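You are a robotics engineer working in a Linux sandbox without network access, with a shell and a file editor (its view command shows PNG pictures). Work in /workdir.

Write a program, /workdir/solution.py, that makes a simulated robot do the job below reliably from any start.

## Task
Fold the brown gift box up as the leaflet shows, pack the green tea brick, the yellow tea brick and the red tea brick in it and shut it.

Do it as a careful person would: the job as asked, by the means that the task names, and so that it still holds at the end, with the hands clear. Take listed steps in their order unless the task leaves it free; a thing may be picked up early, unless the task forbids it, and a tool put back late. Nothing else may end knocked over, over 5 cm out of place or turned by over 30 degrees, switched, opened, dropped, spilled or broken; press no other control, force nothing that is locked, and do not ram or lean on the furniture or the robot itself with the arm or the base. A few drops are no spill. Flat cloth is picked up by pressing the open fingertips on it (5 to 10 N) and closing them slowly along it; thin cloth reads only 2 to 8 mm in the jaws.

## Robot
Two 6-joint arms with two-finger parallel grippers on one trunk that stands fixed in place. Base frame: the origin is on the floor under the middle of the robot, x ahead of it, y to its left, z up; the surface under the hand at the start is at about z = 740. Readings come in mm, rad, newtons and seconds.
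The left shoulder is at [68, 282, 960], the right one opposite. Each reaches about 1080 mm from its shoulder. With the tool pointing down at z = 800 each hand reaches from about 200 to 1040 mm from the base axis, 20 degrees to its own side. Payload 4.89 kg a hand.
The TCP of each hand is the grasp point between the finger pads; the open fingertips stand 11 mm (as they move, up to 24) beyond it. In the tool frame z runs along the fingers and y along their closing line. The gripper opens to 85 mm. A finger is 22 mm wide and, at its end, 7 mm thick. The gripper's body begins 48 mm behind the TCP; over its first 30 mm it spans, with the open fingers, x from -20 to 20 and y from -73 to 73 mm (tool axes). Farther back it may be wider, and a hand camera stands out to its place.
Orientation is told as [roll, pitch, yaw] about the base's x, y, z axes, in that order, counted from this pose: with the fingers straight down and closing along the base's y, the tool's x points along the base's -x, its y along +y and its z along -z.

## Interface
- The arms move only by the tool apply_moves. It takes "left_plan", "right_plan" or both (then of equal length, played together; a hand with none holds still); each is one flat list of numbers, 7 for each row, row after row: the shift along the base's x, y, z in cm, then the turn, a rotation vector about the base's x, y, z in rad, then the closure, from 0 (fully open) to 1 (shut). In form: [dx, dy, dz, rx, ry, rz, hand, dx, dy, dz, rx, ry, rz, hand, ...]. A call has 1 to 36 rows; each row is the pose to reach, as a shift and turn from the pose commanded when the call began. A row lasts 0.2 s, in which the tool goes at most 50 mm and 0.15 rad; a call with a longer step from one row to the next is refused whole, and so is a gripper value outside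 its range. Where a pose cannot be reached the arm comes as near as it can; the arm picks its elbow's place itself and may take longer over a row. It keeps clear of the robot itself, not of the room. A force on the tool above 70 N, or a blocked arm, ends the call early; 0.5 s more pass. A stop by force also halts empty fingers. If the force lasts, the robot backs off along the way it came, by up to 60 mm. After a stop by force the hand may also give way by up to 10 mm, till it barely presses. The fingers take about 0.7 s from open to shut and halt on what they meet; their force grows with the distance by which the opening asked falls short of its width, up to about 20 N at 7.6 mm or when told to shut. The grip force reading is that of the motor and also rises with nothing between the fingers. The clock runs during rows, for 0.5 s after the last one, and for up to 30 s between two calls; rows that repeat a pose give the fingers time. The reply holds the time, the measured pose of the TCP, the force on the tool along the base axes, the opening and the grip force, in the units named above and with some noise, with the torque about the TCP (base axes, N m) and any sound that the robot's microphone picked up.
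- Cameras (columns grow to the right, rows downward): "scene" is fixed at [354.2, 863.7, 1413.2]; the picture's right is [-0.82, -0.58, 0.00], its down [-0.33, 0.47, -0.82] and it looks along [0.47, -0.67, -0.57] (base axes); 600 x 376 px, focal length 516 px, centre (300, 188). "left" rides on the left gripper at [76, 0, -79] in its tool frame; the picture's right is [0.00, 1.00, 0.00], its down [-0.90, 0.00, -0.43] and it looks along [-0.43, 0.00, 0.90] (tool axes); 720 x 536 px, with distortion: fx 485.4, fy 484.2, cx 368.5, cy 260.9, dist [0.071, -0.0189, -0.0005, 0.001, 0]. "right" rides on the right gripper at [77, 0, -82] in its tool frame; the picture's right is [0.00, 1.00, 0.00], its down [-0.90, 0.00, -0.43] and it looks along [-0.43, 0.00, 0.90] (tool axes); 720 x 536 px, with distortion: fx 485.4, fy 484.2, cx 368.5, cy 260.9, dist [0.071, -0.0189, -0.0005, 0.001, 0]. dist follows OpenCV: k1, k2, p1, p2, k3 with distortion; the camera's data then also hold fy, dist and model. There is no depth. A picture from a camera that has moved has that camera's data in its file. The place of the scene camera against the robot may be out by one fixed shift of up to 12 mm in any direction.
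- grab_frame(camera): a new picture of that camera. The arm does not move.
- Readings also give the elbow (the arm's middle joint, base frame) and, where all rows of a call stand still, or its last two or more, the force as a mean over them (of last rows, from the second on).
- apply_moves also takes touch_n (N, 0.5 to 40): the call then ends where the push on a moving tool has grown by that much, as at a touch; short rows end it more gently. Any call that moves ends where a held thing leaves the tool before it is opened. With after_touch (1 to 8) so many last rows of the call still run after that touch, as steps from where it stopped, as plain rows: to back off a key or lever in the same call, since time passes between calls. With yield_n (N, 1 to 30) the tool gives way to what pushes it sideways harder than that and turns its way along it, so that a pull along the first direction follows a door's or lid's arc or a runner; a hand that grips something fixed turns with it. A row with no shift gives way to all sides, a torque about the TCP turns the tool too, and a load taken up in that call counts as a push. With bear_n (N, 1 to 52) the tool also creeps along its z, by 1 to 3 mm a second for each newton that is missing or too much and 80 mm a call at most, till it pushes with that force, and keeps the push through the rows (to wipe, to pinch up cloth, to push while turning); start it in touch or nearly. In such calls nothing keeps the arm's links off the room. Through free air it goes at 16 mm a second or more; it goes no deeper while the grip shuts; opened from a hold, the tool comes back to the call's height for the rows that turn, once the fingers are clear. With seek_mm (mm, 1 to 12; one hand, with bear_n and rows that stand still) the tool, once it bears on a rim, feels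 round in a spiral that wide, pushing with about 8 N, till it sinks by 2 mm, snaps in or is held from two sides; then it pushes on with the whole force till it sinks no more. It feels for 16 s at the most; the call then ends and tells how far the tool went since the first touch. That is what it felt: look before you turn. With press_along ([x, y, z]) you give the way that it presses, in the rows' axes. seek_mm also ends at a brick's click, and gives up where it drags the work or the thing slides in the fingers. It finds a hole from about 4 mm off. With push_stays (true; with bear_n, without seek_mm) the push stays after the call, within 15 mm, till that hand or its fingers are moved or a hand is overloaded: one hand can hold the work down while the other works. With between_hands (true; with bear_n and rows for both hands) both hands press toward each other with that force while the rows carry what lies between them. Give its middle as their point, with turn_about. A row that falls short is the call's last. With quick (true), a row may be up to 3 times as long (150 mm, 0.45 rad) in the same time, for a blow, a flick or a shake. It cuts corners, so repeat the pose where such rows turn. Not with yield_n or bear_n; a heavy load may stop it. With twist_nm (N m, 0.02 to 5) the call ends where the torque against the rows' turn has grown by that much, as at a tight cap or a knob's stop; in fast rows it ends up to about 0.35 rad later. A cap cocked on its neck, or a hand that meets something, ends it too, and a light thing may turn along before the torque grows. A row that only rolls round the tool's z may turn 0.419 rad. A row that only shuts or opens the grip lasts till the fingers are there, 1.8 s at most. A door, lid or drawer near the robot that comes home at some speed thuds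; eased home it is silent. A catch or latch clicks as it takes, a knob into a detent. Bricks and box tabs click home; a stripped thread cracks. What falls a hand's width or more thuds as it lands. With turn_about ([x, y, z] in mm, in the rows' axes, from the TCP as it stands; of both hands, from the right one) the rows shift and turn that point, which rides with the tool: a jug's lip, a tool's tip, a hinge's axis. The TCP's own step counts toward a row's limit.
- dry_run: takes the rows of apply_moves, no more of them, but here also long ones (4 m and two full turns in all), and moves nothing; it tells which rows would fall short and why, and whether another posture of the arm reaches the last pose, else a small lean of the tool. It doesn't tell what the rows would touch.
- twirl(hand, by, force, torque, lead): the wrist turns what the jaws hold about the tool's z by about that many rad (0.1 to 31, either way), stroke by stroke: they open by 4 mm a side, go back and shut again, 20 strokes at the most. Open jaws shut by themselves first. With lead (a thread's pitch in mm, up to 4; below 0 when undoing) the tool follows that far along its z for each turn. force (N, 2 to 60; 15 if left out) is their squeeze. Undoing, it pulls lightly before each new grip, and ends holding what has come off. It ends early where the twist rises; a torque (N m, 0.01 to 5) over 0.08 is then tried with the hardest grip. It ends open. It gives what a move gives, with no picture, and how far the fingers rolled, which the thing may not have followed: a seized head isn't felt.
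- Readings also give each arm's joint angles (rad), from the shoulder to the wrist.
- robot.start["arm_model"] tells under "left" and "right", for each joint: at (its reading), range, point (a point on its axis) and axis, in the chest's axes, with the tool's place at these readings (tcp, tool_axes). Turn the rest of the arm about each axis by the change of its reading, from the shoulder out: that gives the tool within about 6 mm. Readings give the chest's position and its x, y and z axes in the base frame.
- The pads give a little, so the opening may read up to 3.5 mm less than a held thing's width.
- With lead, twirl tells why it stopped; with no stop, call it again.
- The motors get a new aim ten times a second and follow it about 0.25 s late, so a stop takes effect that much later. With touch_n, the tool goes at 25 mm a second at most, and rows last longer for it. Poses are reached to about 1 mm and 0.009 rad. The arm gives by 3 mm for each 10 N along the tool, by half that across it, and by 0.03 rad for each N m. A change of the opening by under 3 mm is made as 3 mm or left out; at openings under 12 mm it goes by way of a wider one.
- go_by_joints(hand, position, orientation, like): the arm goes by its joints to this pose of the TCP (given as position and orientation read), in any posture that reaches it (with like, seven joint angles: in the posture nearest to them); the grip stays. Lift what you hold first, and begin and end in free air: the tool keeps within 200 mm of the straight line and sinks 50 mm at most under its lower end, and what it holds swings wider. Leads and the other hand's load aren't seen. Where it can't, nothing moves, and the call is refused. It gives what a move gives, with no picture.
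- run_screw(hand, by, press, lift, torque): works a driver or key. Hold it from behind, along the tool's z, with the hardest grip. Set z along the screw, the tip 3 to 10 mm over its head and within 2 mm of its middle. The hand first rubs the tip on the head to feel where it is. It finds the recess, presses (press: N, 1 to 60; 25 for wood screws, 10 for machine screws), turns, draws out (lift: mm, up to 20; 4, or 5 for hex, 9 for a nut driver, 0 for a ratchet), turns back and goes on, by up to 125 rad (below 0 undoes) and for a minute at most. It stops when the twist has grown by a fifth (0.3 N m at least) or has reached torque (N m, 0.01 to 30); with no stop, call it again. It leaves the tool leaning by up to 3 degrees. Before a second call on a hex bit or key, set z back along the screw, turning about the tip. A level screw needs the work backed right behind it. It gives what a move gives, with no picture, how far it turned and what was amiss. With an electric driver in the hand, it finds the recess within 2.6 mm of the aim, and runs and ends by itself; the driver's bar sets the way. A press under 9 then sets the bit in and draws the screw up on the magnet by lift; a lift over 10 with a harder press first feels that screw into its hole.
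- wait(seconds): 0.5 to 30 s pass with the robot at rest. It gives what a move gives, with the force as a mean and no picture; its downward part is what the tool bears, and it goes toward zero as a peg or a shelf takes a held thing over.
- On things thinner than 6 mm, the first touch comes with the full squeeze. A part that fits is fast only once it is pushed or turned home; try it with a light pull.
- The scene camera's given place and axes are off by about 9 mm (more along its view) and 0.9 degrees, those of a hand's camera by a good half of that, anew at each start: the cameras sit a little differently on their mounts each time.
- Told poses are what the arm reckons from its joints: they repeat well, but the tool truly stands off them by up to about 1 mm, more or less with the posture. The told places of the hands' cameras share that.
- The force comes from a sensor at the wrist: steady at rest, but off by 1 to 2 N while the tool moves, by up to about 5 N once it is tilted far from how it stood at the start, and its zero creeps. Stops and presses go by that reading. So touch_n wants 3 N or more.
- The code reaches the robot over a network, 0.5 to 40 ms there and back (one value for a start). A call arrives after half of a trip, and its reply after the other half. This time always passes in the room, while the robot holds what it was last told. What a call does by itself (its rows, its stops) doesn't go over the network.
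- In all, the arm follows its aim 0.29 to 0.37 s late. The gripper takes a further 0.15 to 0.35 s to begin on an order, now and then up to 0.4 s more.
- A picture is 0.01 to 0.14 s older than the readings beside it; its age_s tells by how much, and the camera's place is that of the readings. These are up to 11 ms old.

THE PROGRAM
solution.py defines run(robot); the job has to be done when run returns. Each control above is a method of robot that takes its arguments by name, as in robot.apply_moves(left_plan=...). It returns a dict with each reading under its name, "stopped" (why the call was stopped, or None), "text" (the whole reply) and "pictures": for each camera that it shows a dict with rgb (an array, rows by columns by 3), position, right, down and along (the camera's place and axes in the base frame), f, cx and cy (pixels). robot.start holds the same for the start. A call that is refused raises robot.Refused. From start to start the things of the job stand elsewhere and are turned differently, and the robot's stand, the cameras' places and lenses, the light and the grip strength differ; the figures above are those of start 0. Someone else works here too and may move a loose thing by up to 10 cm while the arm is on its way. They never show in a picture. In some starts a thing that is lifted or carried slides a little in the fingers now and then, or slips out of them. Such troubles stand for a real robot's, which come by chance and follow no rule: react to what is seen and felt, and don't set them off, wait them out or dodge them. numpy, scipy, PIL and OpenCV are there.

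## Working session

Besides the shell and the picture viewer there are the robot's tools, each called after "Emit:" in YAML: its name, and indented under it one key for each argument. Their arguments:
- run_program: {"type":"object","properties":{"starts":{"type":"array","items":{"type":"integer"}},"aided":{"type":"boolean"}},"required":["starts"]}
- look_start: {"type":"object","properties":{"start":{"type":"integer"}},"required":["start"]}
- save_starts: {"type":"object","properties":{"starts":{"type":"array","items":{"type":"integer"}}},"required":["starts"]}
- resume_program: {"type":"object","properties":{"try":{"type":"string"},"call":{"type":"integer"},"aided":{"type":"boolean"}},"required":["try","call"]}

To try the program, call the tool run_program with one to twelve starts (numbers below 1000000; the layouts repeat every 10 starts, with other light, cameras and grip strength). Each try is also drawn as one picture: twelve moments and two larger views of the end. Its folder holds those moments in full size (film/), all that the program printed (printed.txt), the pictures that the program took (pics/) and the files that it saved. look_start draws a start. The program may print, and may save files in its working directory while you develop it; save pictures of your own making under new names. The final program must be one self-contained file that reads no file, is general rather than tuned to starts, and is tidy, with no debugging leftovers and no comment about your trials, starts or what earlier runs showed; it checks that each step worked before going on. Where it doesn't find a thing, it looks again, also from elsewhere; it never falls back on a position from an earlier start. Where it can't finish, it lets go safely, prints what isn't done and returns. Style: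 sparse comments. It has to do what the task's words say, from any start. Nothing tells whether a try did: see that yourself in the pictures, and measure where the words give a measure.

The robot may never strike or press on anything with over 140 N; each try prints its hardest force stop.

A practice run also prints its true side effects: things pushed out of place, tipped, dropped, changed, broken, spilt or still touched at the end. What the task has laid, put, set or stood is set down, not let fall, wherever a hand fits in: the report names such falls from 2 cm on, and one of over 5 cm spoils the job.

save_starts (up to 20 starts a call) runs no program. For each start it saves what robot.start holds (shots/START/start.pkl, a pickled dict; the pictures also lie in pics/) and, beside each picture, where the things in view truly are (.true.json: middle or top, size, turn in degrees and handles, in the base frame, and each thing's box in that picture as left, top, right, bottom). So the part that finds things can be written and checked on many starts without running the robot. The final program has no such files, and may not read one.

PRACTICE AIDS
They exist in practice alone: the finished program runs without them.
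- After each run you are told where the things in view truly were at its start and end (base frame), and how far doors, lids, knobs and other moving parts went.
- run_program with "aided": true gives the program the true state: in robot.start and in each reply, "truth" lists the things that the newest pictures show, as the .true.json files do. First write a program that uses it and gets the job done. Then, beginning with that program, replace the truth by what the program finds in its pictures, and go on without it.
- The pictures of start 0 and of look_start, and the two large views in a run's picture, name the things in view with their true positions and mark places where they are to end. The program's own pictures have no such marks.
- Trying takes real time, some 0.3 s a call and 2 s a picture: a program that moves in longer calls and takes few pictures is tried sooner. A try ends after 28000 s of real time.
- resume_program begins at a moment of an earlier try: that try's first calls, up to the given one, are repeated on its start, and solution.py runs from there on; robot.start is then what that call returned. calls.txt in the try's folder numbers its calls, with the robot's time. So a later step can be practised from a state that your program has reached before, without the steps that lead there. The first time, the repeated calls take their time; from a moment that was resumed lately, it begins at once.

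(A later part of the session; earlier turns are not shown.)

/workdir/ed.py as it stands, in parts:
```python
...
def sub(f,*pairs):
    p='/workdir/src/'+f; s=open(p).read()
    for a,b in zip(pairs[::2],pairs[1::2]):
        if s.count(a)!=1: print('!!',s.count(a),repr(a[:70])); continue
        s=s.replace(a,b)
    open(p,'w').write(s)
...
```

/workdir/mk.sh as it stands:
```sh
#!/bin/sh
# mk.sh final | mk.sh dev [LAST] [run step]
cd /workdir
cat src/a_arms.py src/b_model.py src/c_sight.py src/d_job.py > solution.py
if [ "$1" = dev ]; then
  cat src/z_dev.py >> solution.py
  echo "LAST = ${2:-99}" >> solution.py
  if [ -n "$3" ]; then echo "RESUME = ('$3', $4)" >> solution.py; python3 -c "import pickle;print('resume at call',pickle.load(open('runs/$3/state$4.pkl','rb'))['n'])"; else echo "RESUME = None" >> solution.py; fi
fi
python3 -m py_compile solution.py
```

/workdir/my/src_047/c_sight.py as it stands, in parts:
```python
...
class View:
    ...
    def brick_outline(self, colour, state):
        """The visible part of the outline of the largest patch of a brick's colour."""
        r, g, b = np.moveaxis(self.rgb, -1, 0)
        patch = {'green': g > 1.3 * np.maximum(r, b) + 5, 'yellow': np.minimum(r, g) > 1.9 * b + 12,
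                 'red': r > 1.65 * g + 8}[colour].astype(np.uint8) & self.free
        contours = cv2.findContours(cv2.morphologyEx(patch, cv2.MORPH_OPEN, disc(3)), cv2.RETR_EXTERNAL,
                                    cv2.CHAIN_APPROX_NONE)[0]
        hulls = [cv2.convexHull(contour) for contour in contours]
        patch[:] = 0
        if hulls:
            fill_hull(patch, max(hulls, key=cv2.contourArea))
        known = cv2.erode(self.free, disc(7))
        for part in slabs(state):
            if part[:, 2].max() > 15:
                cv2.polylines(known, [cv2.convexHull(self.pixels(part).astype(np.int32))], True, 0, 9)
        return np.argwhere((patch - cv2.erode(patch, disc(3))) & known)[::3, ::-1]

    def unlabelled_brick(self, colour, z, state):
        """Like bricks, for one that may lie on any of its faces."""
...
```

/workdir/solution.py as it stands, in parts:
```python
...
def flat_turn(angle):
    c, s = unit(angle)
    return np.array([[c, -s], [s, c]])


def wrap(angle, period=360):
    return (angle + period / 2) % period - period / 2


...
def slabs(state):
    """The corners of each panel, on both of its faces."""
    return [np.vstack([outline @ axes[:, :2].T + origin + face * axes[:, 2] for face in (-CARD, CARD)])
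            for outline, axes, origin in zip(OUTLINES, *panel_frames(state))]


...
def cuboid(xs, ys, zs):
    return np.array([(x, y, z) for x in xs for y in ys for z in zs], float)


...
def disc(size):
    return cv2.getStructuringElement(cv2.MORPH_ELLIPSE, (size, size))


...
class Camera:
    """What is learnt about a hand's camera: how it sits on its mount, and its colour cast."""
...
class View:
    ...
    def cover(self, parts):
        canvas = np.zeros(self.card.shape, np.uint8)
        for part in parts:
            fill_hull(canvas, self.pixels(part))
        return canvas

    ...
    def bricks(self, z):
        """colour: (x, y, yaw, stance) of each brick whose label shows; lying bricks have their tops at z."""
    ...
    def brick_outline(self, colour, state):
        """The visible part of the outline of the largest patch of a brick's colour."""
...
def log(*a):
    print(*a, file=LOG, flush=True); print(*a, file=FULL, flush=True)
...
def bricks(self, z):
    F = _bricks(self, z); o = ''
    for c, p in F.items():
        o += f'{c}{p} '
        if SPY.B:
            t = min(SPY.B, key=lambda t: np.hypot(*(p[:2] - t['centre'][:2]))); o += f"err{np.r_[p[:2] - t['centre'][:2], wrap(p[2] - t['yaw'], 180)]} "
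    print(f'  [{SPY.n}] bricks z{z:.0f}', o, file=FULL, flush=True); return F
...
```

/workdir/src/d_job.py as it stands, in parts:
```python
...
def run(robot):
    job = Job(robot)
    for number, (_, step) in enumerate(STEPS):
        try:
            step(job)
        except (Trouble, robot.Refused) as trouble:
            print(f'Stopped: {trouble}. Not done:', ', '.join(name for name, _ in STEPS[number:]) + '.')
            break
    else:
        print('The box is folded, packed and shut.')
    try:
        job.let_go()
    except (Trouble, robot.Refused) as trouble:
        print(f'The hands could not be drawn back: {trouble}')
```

```bash
cd /workdir; cut -c1-110 runs/051_start21/log.txt | grep -v "fit q" | head -90
```

```text
== 11 pack from call 220
  [220] >put_in green
  [233] DROP green 19
  [233] >recover right
  [234] >spot green [798.8  25.5]
  [240] >spot green [731.2   1.4]
  [243] >put_in green
  [243] >rake green
  [243] >spot green [792.5  27.4]
  [248] STOP stopped in row 8 (left hand): the force on the tool changed by as much as was asked; the commande
  [252] >spot green [745.8  14.3]
  [258] >spot green [731.7   1.4]
  [261] >put_in green
  [261] >rake green
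  [261] >spot green [792.6  27.3]
  [266] STOP stopped in row 6 (left hand): the force on the tool changed by as much as was asked; the commande
  [271] >spot green [746.   14.1]
  [274] bare z21 green [738.1  18.4   0.3   0. ] err[0.1 0.4 0.3] tilt180
  [277] >spot green [732.1  -5.1]
  [280] bare z21 green [738.2  18.5 179.8   0. ] err[ 0.2  0.5 -0.2] tilt180
  [280] >put_in green
  [282] bare z21 green [738.5  19.2   0.1   0. ] err[0.5 1.2 0.1] tilt180
  [298] bare z21 green [757.8  18.  179.    0. ] err[-0.2  0.  -1. ] tilt180
  [298] >put_in yellow
  [311] DROP yellow -5
  [311] >recover right
  [312] >spot yellow [823.3 -34.9]
  [315] bare z18 yellow [842.6 -36.2 -48.    1. ] err[  5.6  -2.2 -48. ] tilt90
  [321] bare z21 green [757.9  18.4  -0.5   0. ] err[-0.1  0.4 -0.5] tilt180
  [321] >put_in yellow
  [321] >rake yellow
  [321] >spot yellow [842.6 -36.2]
  [324] bare z18 yellow [840.7 -37.5  75.6   1. ] err[ 3.7 -3.5 75.6] tilt90
  [326] STOP stopped in row 7 (right hand): the force on the tool changed by as much as was asked; the command
  [330] >spot yellow [885.7 -50.9]
  [333] bare z18 yellow [856.6 -45.7 139.4   1. ] err[-12.4  -5.7 -32.6] tilt180
  [339] bare z21 green [757.8  18.3 179.3   0. ] err[-0.2  0.3 -0.7] tilt180
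  [339] >put_in yellow
  [339] >rake yellow
  [339] >spot yellow [856.6 -45.7]
  [342] bare z18 yellow [858.  -43.6 148.1   1. ] err[-11.   -3.6 -23.9] tilt180
  [344] STOP stopped in row 21 (right hand): the force on the tool changed by as much as was asked; the comman
  [349] >spot yellow [900.  -58.2]
  [352] bare z18 yellow [922.2 -59.1 172.    0. ] err[ 0.2 -1.1  0. ] tilt180
  [358] bare z21 green [758.   18.4  -0.9   0. ] err[-0.   0.4 -0.9] tilt180
  [358] >put_in yellow
  [360] bare z18 yellow [922.6 -57.8  -8.2   0. ] err[ 0.6  0.2 -0.2] tilt180
  [364] >park right
  [365] STOP stopped in row 7 (right hand): the held thing left the tool; the commanded pose is now the measur
  [365] >recover right
  [366] >spot yellow [922.6 -57.7]
  [369] bare z18 yellow [911.3 -62.   -8.3   1. ] err[-11.7  -4.   -0.3] tilt180
  [375] bare z21 green [758.   18.1 179.    0. ] err[-0.   0.1 -1. ] tilt180
  [375] >put_in yellow
  [377] bare z18 yellow [918.6 -83.2   0.8   1. ] err[ -4.4 -25.2   8.8] tilt180
  [377] >rake yellow
  [377] >spot yellow [918.6 -83.2]
  [380] bare z18 yellow [906.8 -65.9 140.6   1. ] err[-16.2  -7.9 -31.4] tilt180
  [382] STOP stopped in row 19 (right hand): the force on the tool changed by as much as was asked; the comman
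  [386] >spot yellow [906.8 -95.9]
  [389] bare z18 yellow [910.6 -97.9 172.3   1. ] err[-12.4  -3.9   0.3] tilt180
  [395] bare z21 green [758.2  18.2  -0.8   0. ] err[ 0.2  0.2 -0.8] tilt180
  [395] >put_in yellow
  [397] bare z18 yellow [ 921.1 -113.4   16.5    1. ] err[ -1.9 -19.4  24.5] tilt180
  [397] >rake yellow
  [397] >spot yellow [ 921.1 -113.4]
  [400] bare z18 yellow [ 905.9 -100.5  138.4    1. ] err[-17.1  -6.5 -33.6] tilt180
  [402] STOP stopped in row 20 (right hand): the force on the tool changed by as much as was asked; the comman
  [407] >spot yellow [ 905.9 -130.5]
  [410] bare z18 yellow [ 922.9 -142.2   -8.3    0. ] err[-0.1 -1.2 -0.3] tilt180
  [416] bare z21 green [758.   18.2  -0.9   0. ] err[ 0.   0.2 -0.9] tilt180
  [416] >put_in yellow
  [418] bare z18 yellow [ 923.3 -161.3   23.8    1. ] err[  0.3 -20.3  31.8] tilt180
  [418] >rake yellow
  [418] >spot yellow [ 923.3 -161.3]
  [421] bare z18 yellow [ 909.1 -148.2  141.5    1. ] err[-13.9  -7.2 -30.5] tilt180
  [423] STOP stopped in row 20 (right hand): the force on the tool changed by as much as was asked; the comman
  [426] >spot yellow [ 909.1 -179.7]
  [429] bare z18 yellow [ 910.5 -177.8  -31.6    1. ] err[-13.5  -5.8 -23.6] tilt180
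  [435] bare z21 green [758.2  18.3  -0.7   0. ] err[ 0.2  0.3 -0.7] tilt180
  [435] >put_in yellow
  [437] bare z18 yellow [ 923.6 -173.3  172.6    0. ] err[-0.4 -1.3  0.6] tilt180
  [456] bare z21 green [758.1  18.3  -0.8   0. ] err[ 0.1  0.3 -0.8] tilt180
  [456] bare z21 yellow [759.  -34.5 180.3   0. ] err[0.  0.5 0.3] tilt180
  [456] >put_in red
  [467] DROP red 37
  [467] >recover left
  [468] >spot red [708.   26.7]
  [474] >spot red [732.   -5.2]
  [477] >put_in red
```

```bash
cd /workdir; cat t5.py; sh mk.sh final; cat > t13.py <<'E'
import sys,pickle,numpy as np,cv2
from solution import *
def load(p):
    pic,h,pose,truth,mount,gain,box=pickle.load(open(p,'rb'))
    c=Camera(); c.mount=mount; c.gain=gain
    return View(pic,c,pose),box,truth
ims=[]
for n in sys.argv[3:]:
    v,box,truth=load(f'runs/{sys.argv[1]}/v{int(n):03d}.pkl')
    im=np.clip(v.rgb,0,255).astype(np.uint8).copy()
    pts=v.brick_outline(sys.argv[2],box)
    for p in pts: im[p[1],p[0]]=(255,0,255)
    c=pts.mean(0).astype(int) if len(pts) else (360,260); x=int(np.clip(c[0]-120,0,480)); y=int(np.clip(c[1]-120,0,296))
    ims.append(cv2.resize(im[y:y+240,x:x+240],None,fx=1.6,fy=1.6,interpolation=cv2.INTER_NEAREST))
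cv2.imwrite('my/t13.png',np.vstack([np.hstack(ims[:3]),np.hstack(ims[3:6])])[...,::-1])
E
python3 t13.py 051_start21 yellow 315 333 369 377 380 410
```

```text
import pickle,glob,numpy as np,cv2,sys
from solution import *
COLOURS=list(SLOTS)
def load(f):
    pic,h,pose,truth,mount,gain,box=pickle.load(open(f,'rb'))
    c=Camera(); c.mount,c.gain=mount,gain
    return View(pic,c,pose),truth,box
if __name__=='__main__':
  for D in sorted(glob.glob('runs/040_*')+glob.glob('runs/037_*')):
    fs=sorted(glob.glob(D+'/v*.pkl'))
    v,truth,box=load(fs[-3]); r,g,b=np.moveaxis(v.rgb+1,-1,0); o=D[-11:]+' '
    F=v.bricks(21); cover=np.zeros(r.shape,np.uint8)
    for c in COLOURS:
        if c not in F: continue
        p=F[c]; P=lambda a,b_,z0,z1: np.c_[cuboid((-a,a),(-b_,b_),(z0,z1))[:,:2]@flat_turn(p[2]).T+p[:2],cuboid((-a,a),(-b_,b_),(z0,z1))[:,2]]
        m=v.cover([P(27,19,3,21)])&(1-v.cover([P(24.5,16,21,21)])); cover|=v.cover([P(31,23,3,23)])
        m=m>0
        q={'green':(g/r,g/b),'yellow':(g/b,r/g),'red':(r/g,g/b)}[c]
        o+=f'{c[0]} '+' '.join('%.2f-%.2f'%tuple(np.percentile(x[m],[10,90])) for x in q)+' | '
    rest=(cover==0)&(v.free>0)&(g>20)
    card=rest&(r>g); mat=rest&(g>1.3*r)
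    o+='card g/b %.2f r/g %.2f mat g/b %.2f g/r %.2f'%(np.percentile((g/b)[card],99.5),np.percentile((r/g)[card],99.5),np.percentile((g/b)[mat],99.5),np.percentile((g/r)[mat],99.5))
    print(o)
```

View /workdir/my/t13.png

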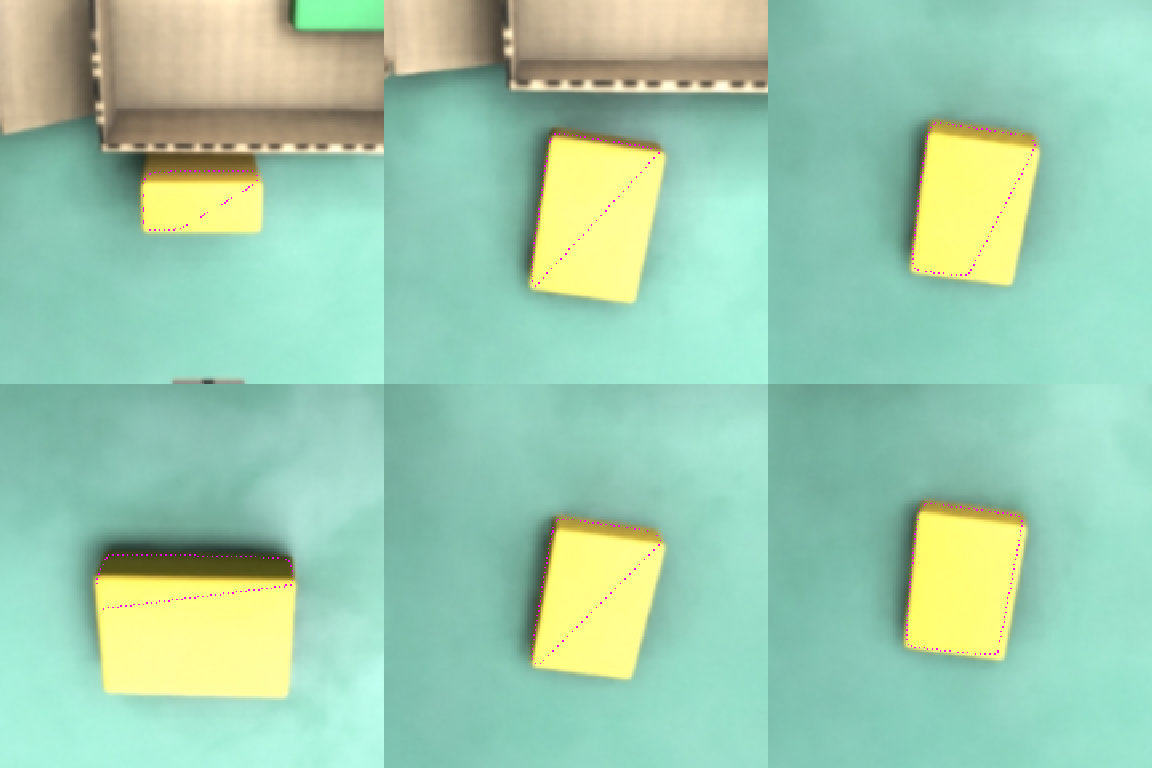

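```bash
cd /workdir; cat > t14.py <<'E'
import pickle,glob,numpy as np,cv2,sys
from solution import *
from t5 import load
from multiprocessing import Pool
def one(D):
    out={'green':[],'yellow':[],'red':[],'card':[],'mat':[]}
    fs=sorted(glob.glob(D+'/v*.pkl'))
    for f in fs[14::3]:
        v,truth,box=load(f)
        if not v.camera.mount.any(): continue
        z=18 if box['back wall']<20 else None
        F={**v.bricks(21),**v.bricks(18)}; cover=np.zeros(v.card.shape,np.uint8)
        for c,p in F.items():
            P=lambda a,b_,z0,z1: np.c_[cuboid((-a,a),(-b_,b_),(z0,z1))[:,:2]@flat_turn(p[2]).T+p[:2],cuboid((-a,a),(-b_,b_),(z0,z1))[:,2]]
            m=(v.cover([P(26.8,18.8,19.5,19.5)])&(1-v.cover([P(24.6,16,19.5,19.5)]))&v.free)>0
            if p[3]==0 and m.sum()>50: out[c].append(np.median(v.rgb[m],0))
        for t in truth or []:
            if t['name']=='tea brick': cover|=v.cover([cuboid((-45,45),(-45,45),(-10,25))+t['centre']-np.array([0,0,740])])
        ok=(cover==0)&(v.free>0)
        card=(cv2.erode(v.cover(slabs(box))&v.card,disc(9))>0)&ok
        mat=(cv2.erode(v.mat,disc(15))>0)&ok
        r,g,b=np.moveaxis(v.rgb,-1,0)
        if card.sum()>2000: out['card'].append([np.percentile(x[card],99) for x in (np.minimum(r,g)-b,r-g,r)])
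        if mat.sum()>2000: out['mat'].append([np.percentile(x[mat],99) for x in (g-np.maximum(r,b),g)])
    return D,out
if __name__=='__main__':
    with Pool(6) as p:
        for D,o in p.map(one,sorted(glob.glob('runs/04[067]_*'))):
            s=D[5:]
            for c in ('green','yellow','red'):
                if o[c]:
                    a=np.array(o[c]); s+=f' {c[0]}{a[a.sum(1).argmax()].round().astype(int)}{a[a.sum(1).argmin()].round().astype(int)}'
            print(s,'card',np.max(o['card'],0).round(),'mat',np.max(o['mat'],0).round())
E
python3 t14.py
```

```text
040_start11 g[ 79 149  98][49 93 57] y[199 168  80][180 149  47] r[165 119 112][131  52  48] card [ 30.  26. 203.] mat [ 18. 175.]
040_start16 g[106 194 133][ 48 104  65] y[220 185  77][117 127  85] r[192 158 148][119  53  50] card [ 31.  26. 219.] mat [ 20. 195.]
040_start20 g[ 93 181 123][ 47 101  64] y[256 223 105][115 118  67] r[245 136 131][157  70  67] card [ 35.  25. 235.] mat [ 22. 204.]
040_start22 g[ 59 130  78][50 93 69] y[209 172  61][135 120  56] r[157  83  78][155  58  54] card [ 26.  22. 158.] mat [ 16. 147.]
040_start23 g[103 189 129][ 52 114  70] y[222 188  74][173 150  70] r[217 131 124][163  70  66] card [ 35.  32. 239.] mat [ 20. 209.]
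040_start24 g[ 58 126  76][58 93 59] y[212 173  57][117 117  67] r[159 120 113][124  48  45] card [ 30.  24. 171.] mat [ 17. 146.]
040_start27 g[ 70 148  92][51 93 70] y[224 193  78][141 128  67] r[149  69  62][143  67  64] card [ 33.  23. 225.] mat [ 19. 198.]
040_start28 g[ 84 159 110][ 63 129  85] y[245 222 103][138 138  82] r[188  89  81][123  55  51] card [ 37.  24. 241.] mat [ 23. 207.]
046_start31 g[ 74 124  98][ 57 124  75] y[234 197  72][167 142  69] r[179 121 113][129  59  56] card [ 32.  25. 199.] mat [ 18. 159.]
046_start32 g[ 75 150  97][45 93 57] y[180 156  72][165 135  48] r[155  63  61][155  63  61] card [ 29.  27. 193.] mat [ 17. 181.]
046_start34 g[ 72 150  94][ 69 116  77] y[228 189  65][149 137  71] r[157  68  62][106  43  40] card [ 32.  26. 203.] mat [ 17. 178.]
046_start35 g[ 89 161 111][ 52 111  71] y[224 192  79][140 133  67] r[186 138 130][144  58  54] card [ 33.  23. 192.] mat [ 18. 163.]
046_start36 y[191 160  70][122 104  37] card [ 27.  20. 182.] mat [ 16. 153.]
046_start37 g[ 68 147  90][51 95 73] y[209 178  63][147 134  64] r[154  69  67][146  65  59] card [ 28.  23. 181.] mat [ 17. 161.]
046_start38 g[ 61 111  82][ 59 101  64] y[201 167  58][121 121  68] r[172 105 100][104  44  41] card [ 30.  24. 164.] mat [ 16. 145.]
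046_start39 g[ 88 162 122][ 70 144  91] y[234 205  76][202 171  72] r[195  94  90][185  89  86] card [ 40.  29. 238.] mat [ 24. 215.]
046_start40 g[ 58 127  78][43 88 54] y[220 186  77][150 126  39] r[205 114 111][139  60  57] card [ 30.  23. 188.] mat [ 18. 167.]
046_start43 g[ 62 129  82][45 93 61] y[180 151  49][135 126  59] r[198 128 120][148  61  57] card [ 30.  26. 201.] mat [ 18. 183.]
047_start21 g[106 219 136][ 64 140  78] y[260 254 128][197 193 108] r[140  66  61][140  66  61] card [ 42.  28. 260.] mat [ 24. 226.]
047_start22 g[ 55 107  75][ 43 101  59] y[185 151  61][ 99 106  70] card [ 25.  22. 164.] mat [ 16. 146.]
047_start24 g[ 58 128  77][ 56 100  76] y[211 172  57][157 140  64] r[161 121 115][123  48  44] card [ 30.  24. 171.] mat [ 17. 146.]
047_start26 g[ 81 146 100][ 64 121  88] y[209 189  94][180 163  81] r[184 130 123][192  78  73] card [ 31.  29. 209.] mat [ 19. 177.]
047_start27 g[109 193 134][48 94 61] y[199 172  81][141 128  67] r[137  60  58][113  51  49] card [ 33.  23. 226.] mat [ 19. 199.]
047_start28 g[ 71 130  94][48 99 64] y[264 240 114][136 134  80] r[233 160 148][137  59  55] card [ 37.  24. 244.] mat [ 24. 214.]
047_start29 g[ 91 174 118][ 59 112  82] y[180 164  83][132 131  77] card [ 33.  24. 217.] mat [ 20. 192.]
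047_start36 g[ 65 138  85][48 87 66] y[232 195  68][139 123  65] r[190 142 132][95 42 39] card [ 30.  23. 196.] mat [ 41. 167.]
```

```bash
cd /workdir; python3 - <<'E'
from ed import *
sub('c_sight.py',
"""        patch = {'green': g > 1.3 * np.maximum(r, b) + 5, 'yellow': np.minimum(r, g) > 1.9 * b + 12,
                 'red': r > 1.65 * g + 8}[colour].astype(np.uint8) & self.free
""","""        own, rest, share, least, most = {'green': (g, np.maximum(r, b), 0.3, 5, 45), 'red': (r, g, 0.65, 8, 65),
                                         'yellow': (np.minimum(r, g), b, 0.9, 12, 72)}[colour]
        patch = (own - rest > np.minimum(share * rest + least, most)).astype(np.uint8) & self.free
""")
sub('d_job.py',"""        except (Trouble, robot.Refused) as trouble:
            print(f'Stopped""","""        except (Trouble, robot.Refused, ValueError, cv2.error) as trouble:
            print(f'Stopped""")
E
sh mk.sh final; cat > t15.py <<'E'
import glob,re,numpy as np
from solution import *
from t5 import load
from multiprocessing import Pool
def one(a):
    D,line=a
    m=re.match(r'\s*\[(\d+)\] bare z(\d+) (\w+) (.*)',line); n,z,c=int(m[1]),int(m[2]),m[3]
    v,truth,box=load(f'{D}/v{n:03d}.pkl'); p=v.unlabelled_brick(c,20.8 if z==21 else 18,box)
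    B=[t for t in truth or [] if t['name']=='tea brick']
    if p is None or not B: return f'{D[5:]} {n} {c} {p} was {m[4][:40]}'
    t=min(B,key=lambda t:np.hypot(*(p[:2]-t['centre'][:2])))
    e=np.r_[p[:2]-t['centre'][:2],wrap(p[2]-t['yaw'],180)].round(1)
    bad=np.abs(e).max()>3 or (p[3]==0)!=(t['tilt'] in (0,180))
    return f"{D[5:]} {n} {c} {e} stance {p[3]} tilt {t['tilt']}" if bad else None
if __name__=='__main__':
    J=[(D,l) for D in sorted(glob.glob('runs/04[3-7]_*')+glob.glob('runs/051*')) for l in open(D+'/log.txt') if ' bare ' in l]
    with Pool(6) as p: R=p.map(one,J)
    print(len(J)); print('\n'.join(r for r in R if r))
E
python3 t15.py; awk 'length>120' solution.py; python3 -m pyflakes solution.py 2>/dev/null
```

```text
315
043_start21 269 green [755.5382773  410.71899423  89.99884416   0.        ] was [755.5 410.7  90.   18. ] err[-0.5  0.7 
043_start21 271 green [755.27772262 410.68497589  90.31511241   0.        ] was [755.3 410.7  90.3  18. ] err[-0.7  0.7 
043_start21 276 green [ 0.2 -2.1 -0.3] stance 1.0 tilt 180
043_start26 275 green [ -0.3 -31.9 -90. ] stance 1.0 tilt 180
043_start26 393 green None was None 
043_start26 393 yellow None was None 
043_start26 395 green None was None 
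043_start26 395 yellow None was None 
043_start26 397 green None was None 
043_start26 397 yellow None was None 
043_start26 400 green None was None 
043_start26 402 green None was None 
043_start26 404 green None was None 
043_start26 407 yellow None was None 
043_start26 409 yellow None was None 
043_start26 411 yellow None was None 
043_start26 417 green None was None 
043_start26 417 green None was None 
043_start26 417 green None was None 
043_start26 417 green None was None 
043_start26 423 green None was None 
043_start26 423 green None was None 
043_start26 423 green None was None 
043_start26 423 green None was None 
043_start26 429 green None was None 
043_start26 429 green None was None 
043_start26 429 green None was None 
043_start26 429 green None was None 
043_start29 238 green [  0.4 -27.1  89.9] stance 1.0 tilt 180
043_start29 260 green [ 0.1 -6.2  0.1] stance 1.0 tilt 180
043_start29 282 green [ -0.1 -34.7 -89.2] stance 1.0 tilt 180
043_start29 314 yellow [  2.    2.  -12.4] stance 1.0 tilt 52
043_start29 316 yellow [ -2.4   0.1 -62.7] stance 1.0 tilt 52
043_start29 326 yellow [ -0.7   7.3 -90. ] stance 0.0 tilt 52
043_start29 328 yellow [  1.9   1.9 -17.1] stance 1.0 tilt 52
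043_start29 330 yellow [ -0.2  -0.7 -62.6] stance 1.0 tilt 52
043_start29 338 yellow [ 2.3  0.7 -6.3] stance 2.0 tilt 90
043_start29 349 yellow [ 1.1  9.2 -0.1] stance 1.0 tilt 180
043_start29 354 yellow [ 1.2 -3.5  0.4] stance 1.0 tilt 180
043_start29 381 yellow [-9.2  0.8  1. ] stance 1.0 tilt 180
043_start33 250 green [777.02089732 409.53356506  89.82749658   0.        ] was [777.  409.5  89.8  18. ] err[ 0.  -0.5 
043_start33 252 green [776.61047735 409.67106742  89.65240823   0.        ] was [776.6 409.7  89.7  18. ] err[-0.4 -0.3 
043_start33 257 green [-0.8 -6.6  0.7] stance 1.0 tilt 180
043_start33 279 green [ 0.2 27.6  0. ] stance 0.0 tilt 180
043_start33 313 yellow [-1.4 11.5  0.2] stance 1.0 tilt 180
043_start33 318 yellow [ 0.9 -4.5  0.6] stance 1.0 tilt 180
043_start33 370 red [-2.9  0.1 -0.5] stance 1.0 tilt 180
044_start25 253 green [ 0.5  1.4 85.1] stance 1.0 tilt 60
044_start25 255 green [-1.  -1.4 81.9] stance 1.0 tilt 60
044_start25 258 green [ 4.7  2.1 85.8] stance 1.0 tilt 60
044_start25 268 green [6.9 0.2 1.1] stance 1.0 tilt 60
044_start25 270 green [-1.5 -0.1 89.7] stance 1.0 tilt 60
044_start25 273 green [ 1.3  1.7 87.5] stance 1.0 tilt 60
044_start26 299 yellow [937.72549187 -35.88889138 181.20650337   0.        ] was [937.7 -36.  181.4   0. ] err[58.7 -6.  
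044_start26 305 green [ 8.04906576e+02  2.39307494e+01 -3.97428377e-01  0.00000000e+00] was [804.9  23.9  -0.4   0. ] err[-0.1 -0.1 
044_start26 307 yellow [937.91345866 -35.33154955   1.4135151    0.        ] was [937.8 -35.5   1.2   0. ] err[58.8 -5.5 
044_start26 344 yellow [ 938.39389769 -149.46418839    1.60546591    0.        ] was [ 938.2 -149.7  181.2    0. ] err[ 0.2 -
044_start26 347 yellow [ 937.92185556 -149.36015887    1.66736664    0.        ] was [ 937.8 -149.5    1.3    0. ] err[-0.2 -
044_start26 356 yellow [ 938.19002652 -182.96278583  181.31106464    0.        ] was [ 938.1 -183.1  181.2    0. ] err[-0.9 -
044_start26 359 yellow [ 937.93837565 -182.90992297    1.42340718    0.        ] was [ 937.9 -183.1  181.5    0. ] err[-1.1 -
044_start29 316 yellow [844.02914503 -27.38977556   0.93813619   0.        ] was [844.  -27.4   1.2   0. ] err[60.   0.6 
044_start29 322 green [708.41960299  25.17258491 179.64235003   0.        ] was [708.4  25.2 179.6   0. ] err[ 0.4  0.2 
044_start29 324 yellow [842.81045359 -27.34870094 181.09039396   0.        ] was [843.  -27.3   1.1   0. ] err[59.   0.7 
045_start33 381 red [-1.4 -0.6  3.4] stance 1.0 tilt 99
045_start33 387 red [ 2.7 -1.6  4.8] stance 1.0 tilt 99
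045_start33 390 red [-1.1 -0.5  4.3] stance 1.0 tilt 99
047_start22 274 yellow [ 5.8  1.2 -1.1] stance 1.0 tilt 52
047_start22 282 yellow [ 4.7 -0.  88.4] stance 1.0 tilt 52
047_start22 285 yellow [ 5.1 -0.   0. ] stance 1.0 tilt 52
047_start24 300 green [7.56118729e+02 2.62441197e+01 6.14151712e-01 0.00000000e+00] was [756.1  26.2   0.6   0. ] err[ 1.1 -0.8 
047_start24 302 yellow [ 893.89690328 -369.1763677    -8.65455724    0.        ] was [ 893.9 -369.4   -9.1    0. ] err[-1.1  
047_start27 322 yellow [ 8.24462619e+02 -3.18995460e+01 -2.26815173e-01  0.00000000e+00] was [824.4 -32.2 179.7   0. ] err[53.4 -7.2 
047_start27 330 yellow [ 8.23833625e+02 -3.17684332e+01  1.24340316e-01  0.00000000e+00] was [823.9 -32.1 180.1   0. ] err[52.9 -7.1 
047_start36 293 green [804.97356033 409.20787683 178.92162265   0.        ] was [805.  409.2 178.9   0. ] err[ 1.   0.2 
051_start21 315 yellow [ 8.7  0.5 89.5] stance 1.0 tilt 90
051_start21 324 yellow [  7.3   0.6 -89.7] stance 1.0 tilt 90
051_start21 429 yellow [ 923.70127005 -172.69051954   -8.99748306    0.        ] was [ 910.5 -177.8  -31.6    1. ] err[-13.5 
051_start21 435 green [ 7.58156857e+02  1.82961290e+01 -6.81835608e-01  0.00000000e+00] was [758.2  18.3  -0.7   0. ] err[ 0.2  0.3 
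051_start21 437 yellow [ 923.80330777 -172.44663324  172.08897404    0.        ] was [ 923.6 -173.3  172.6    0. ] err[-0.4 -
```

```bash
cd /workdir; sh mk.sh final; cp solution.py my/final_052.py; grep -n "open(\|pickle\|truth" solution.py
```

```text
(no output)
```

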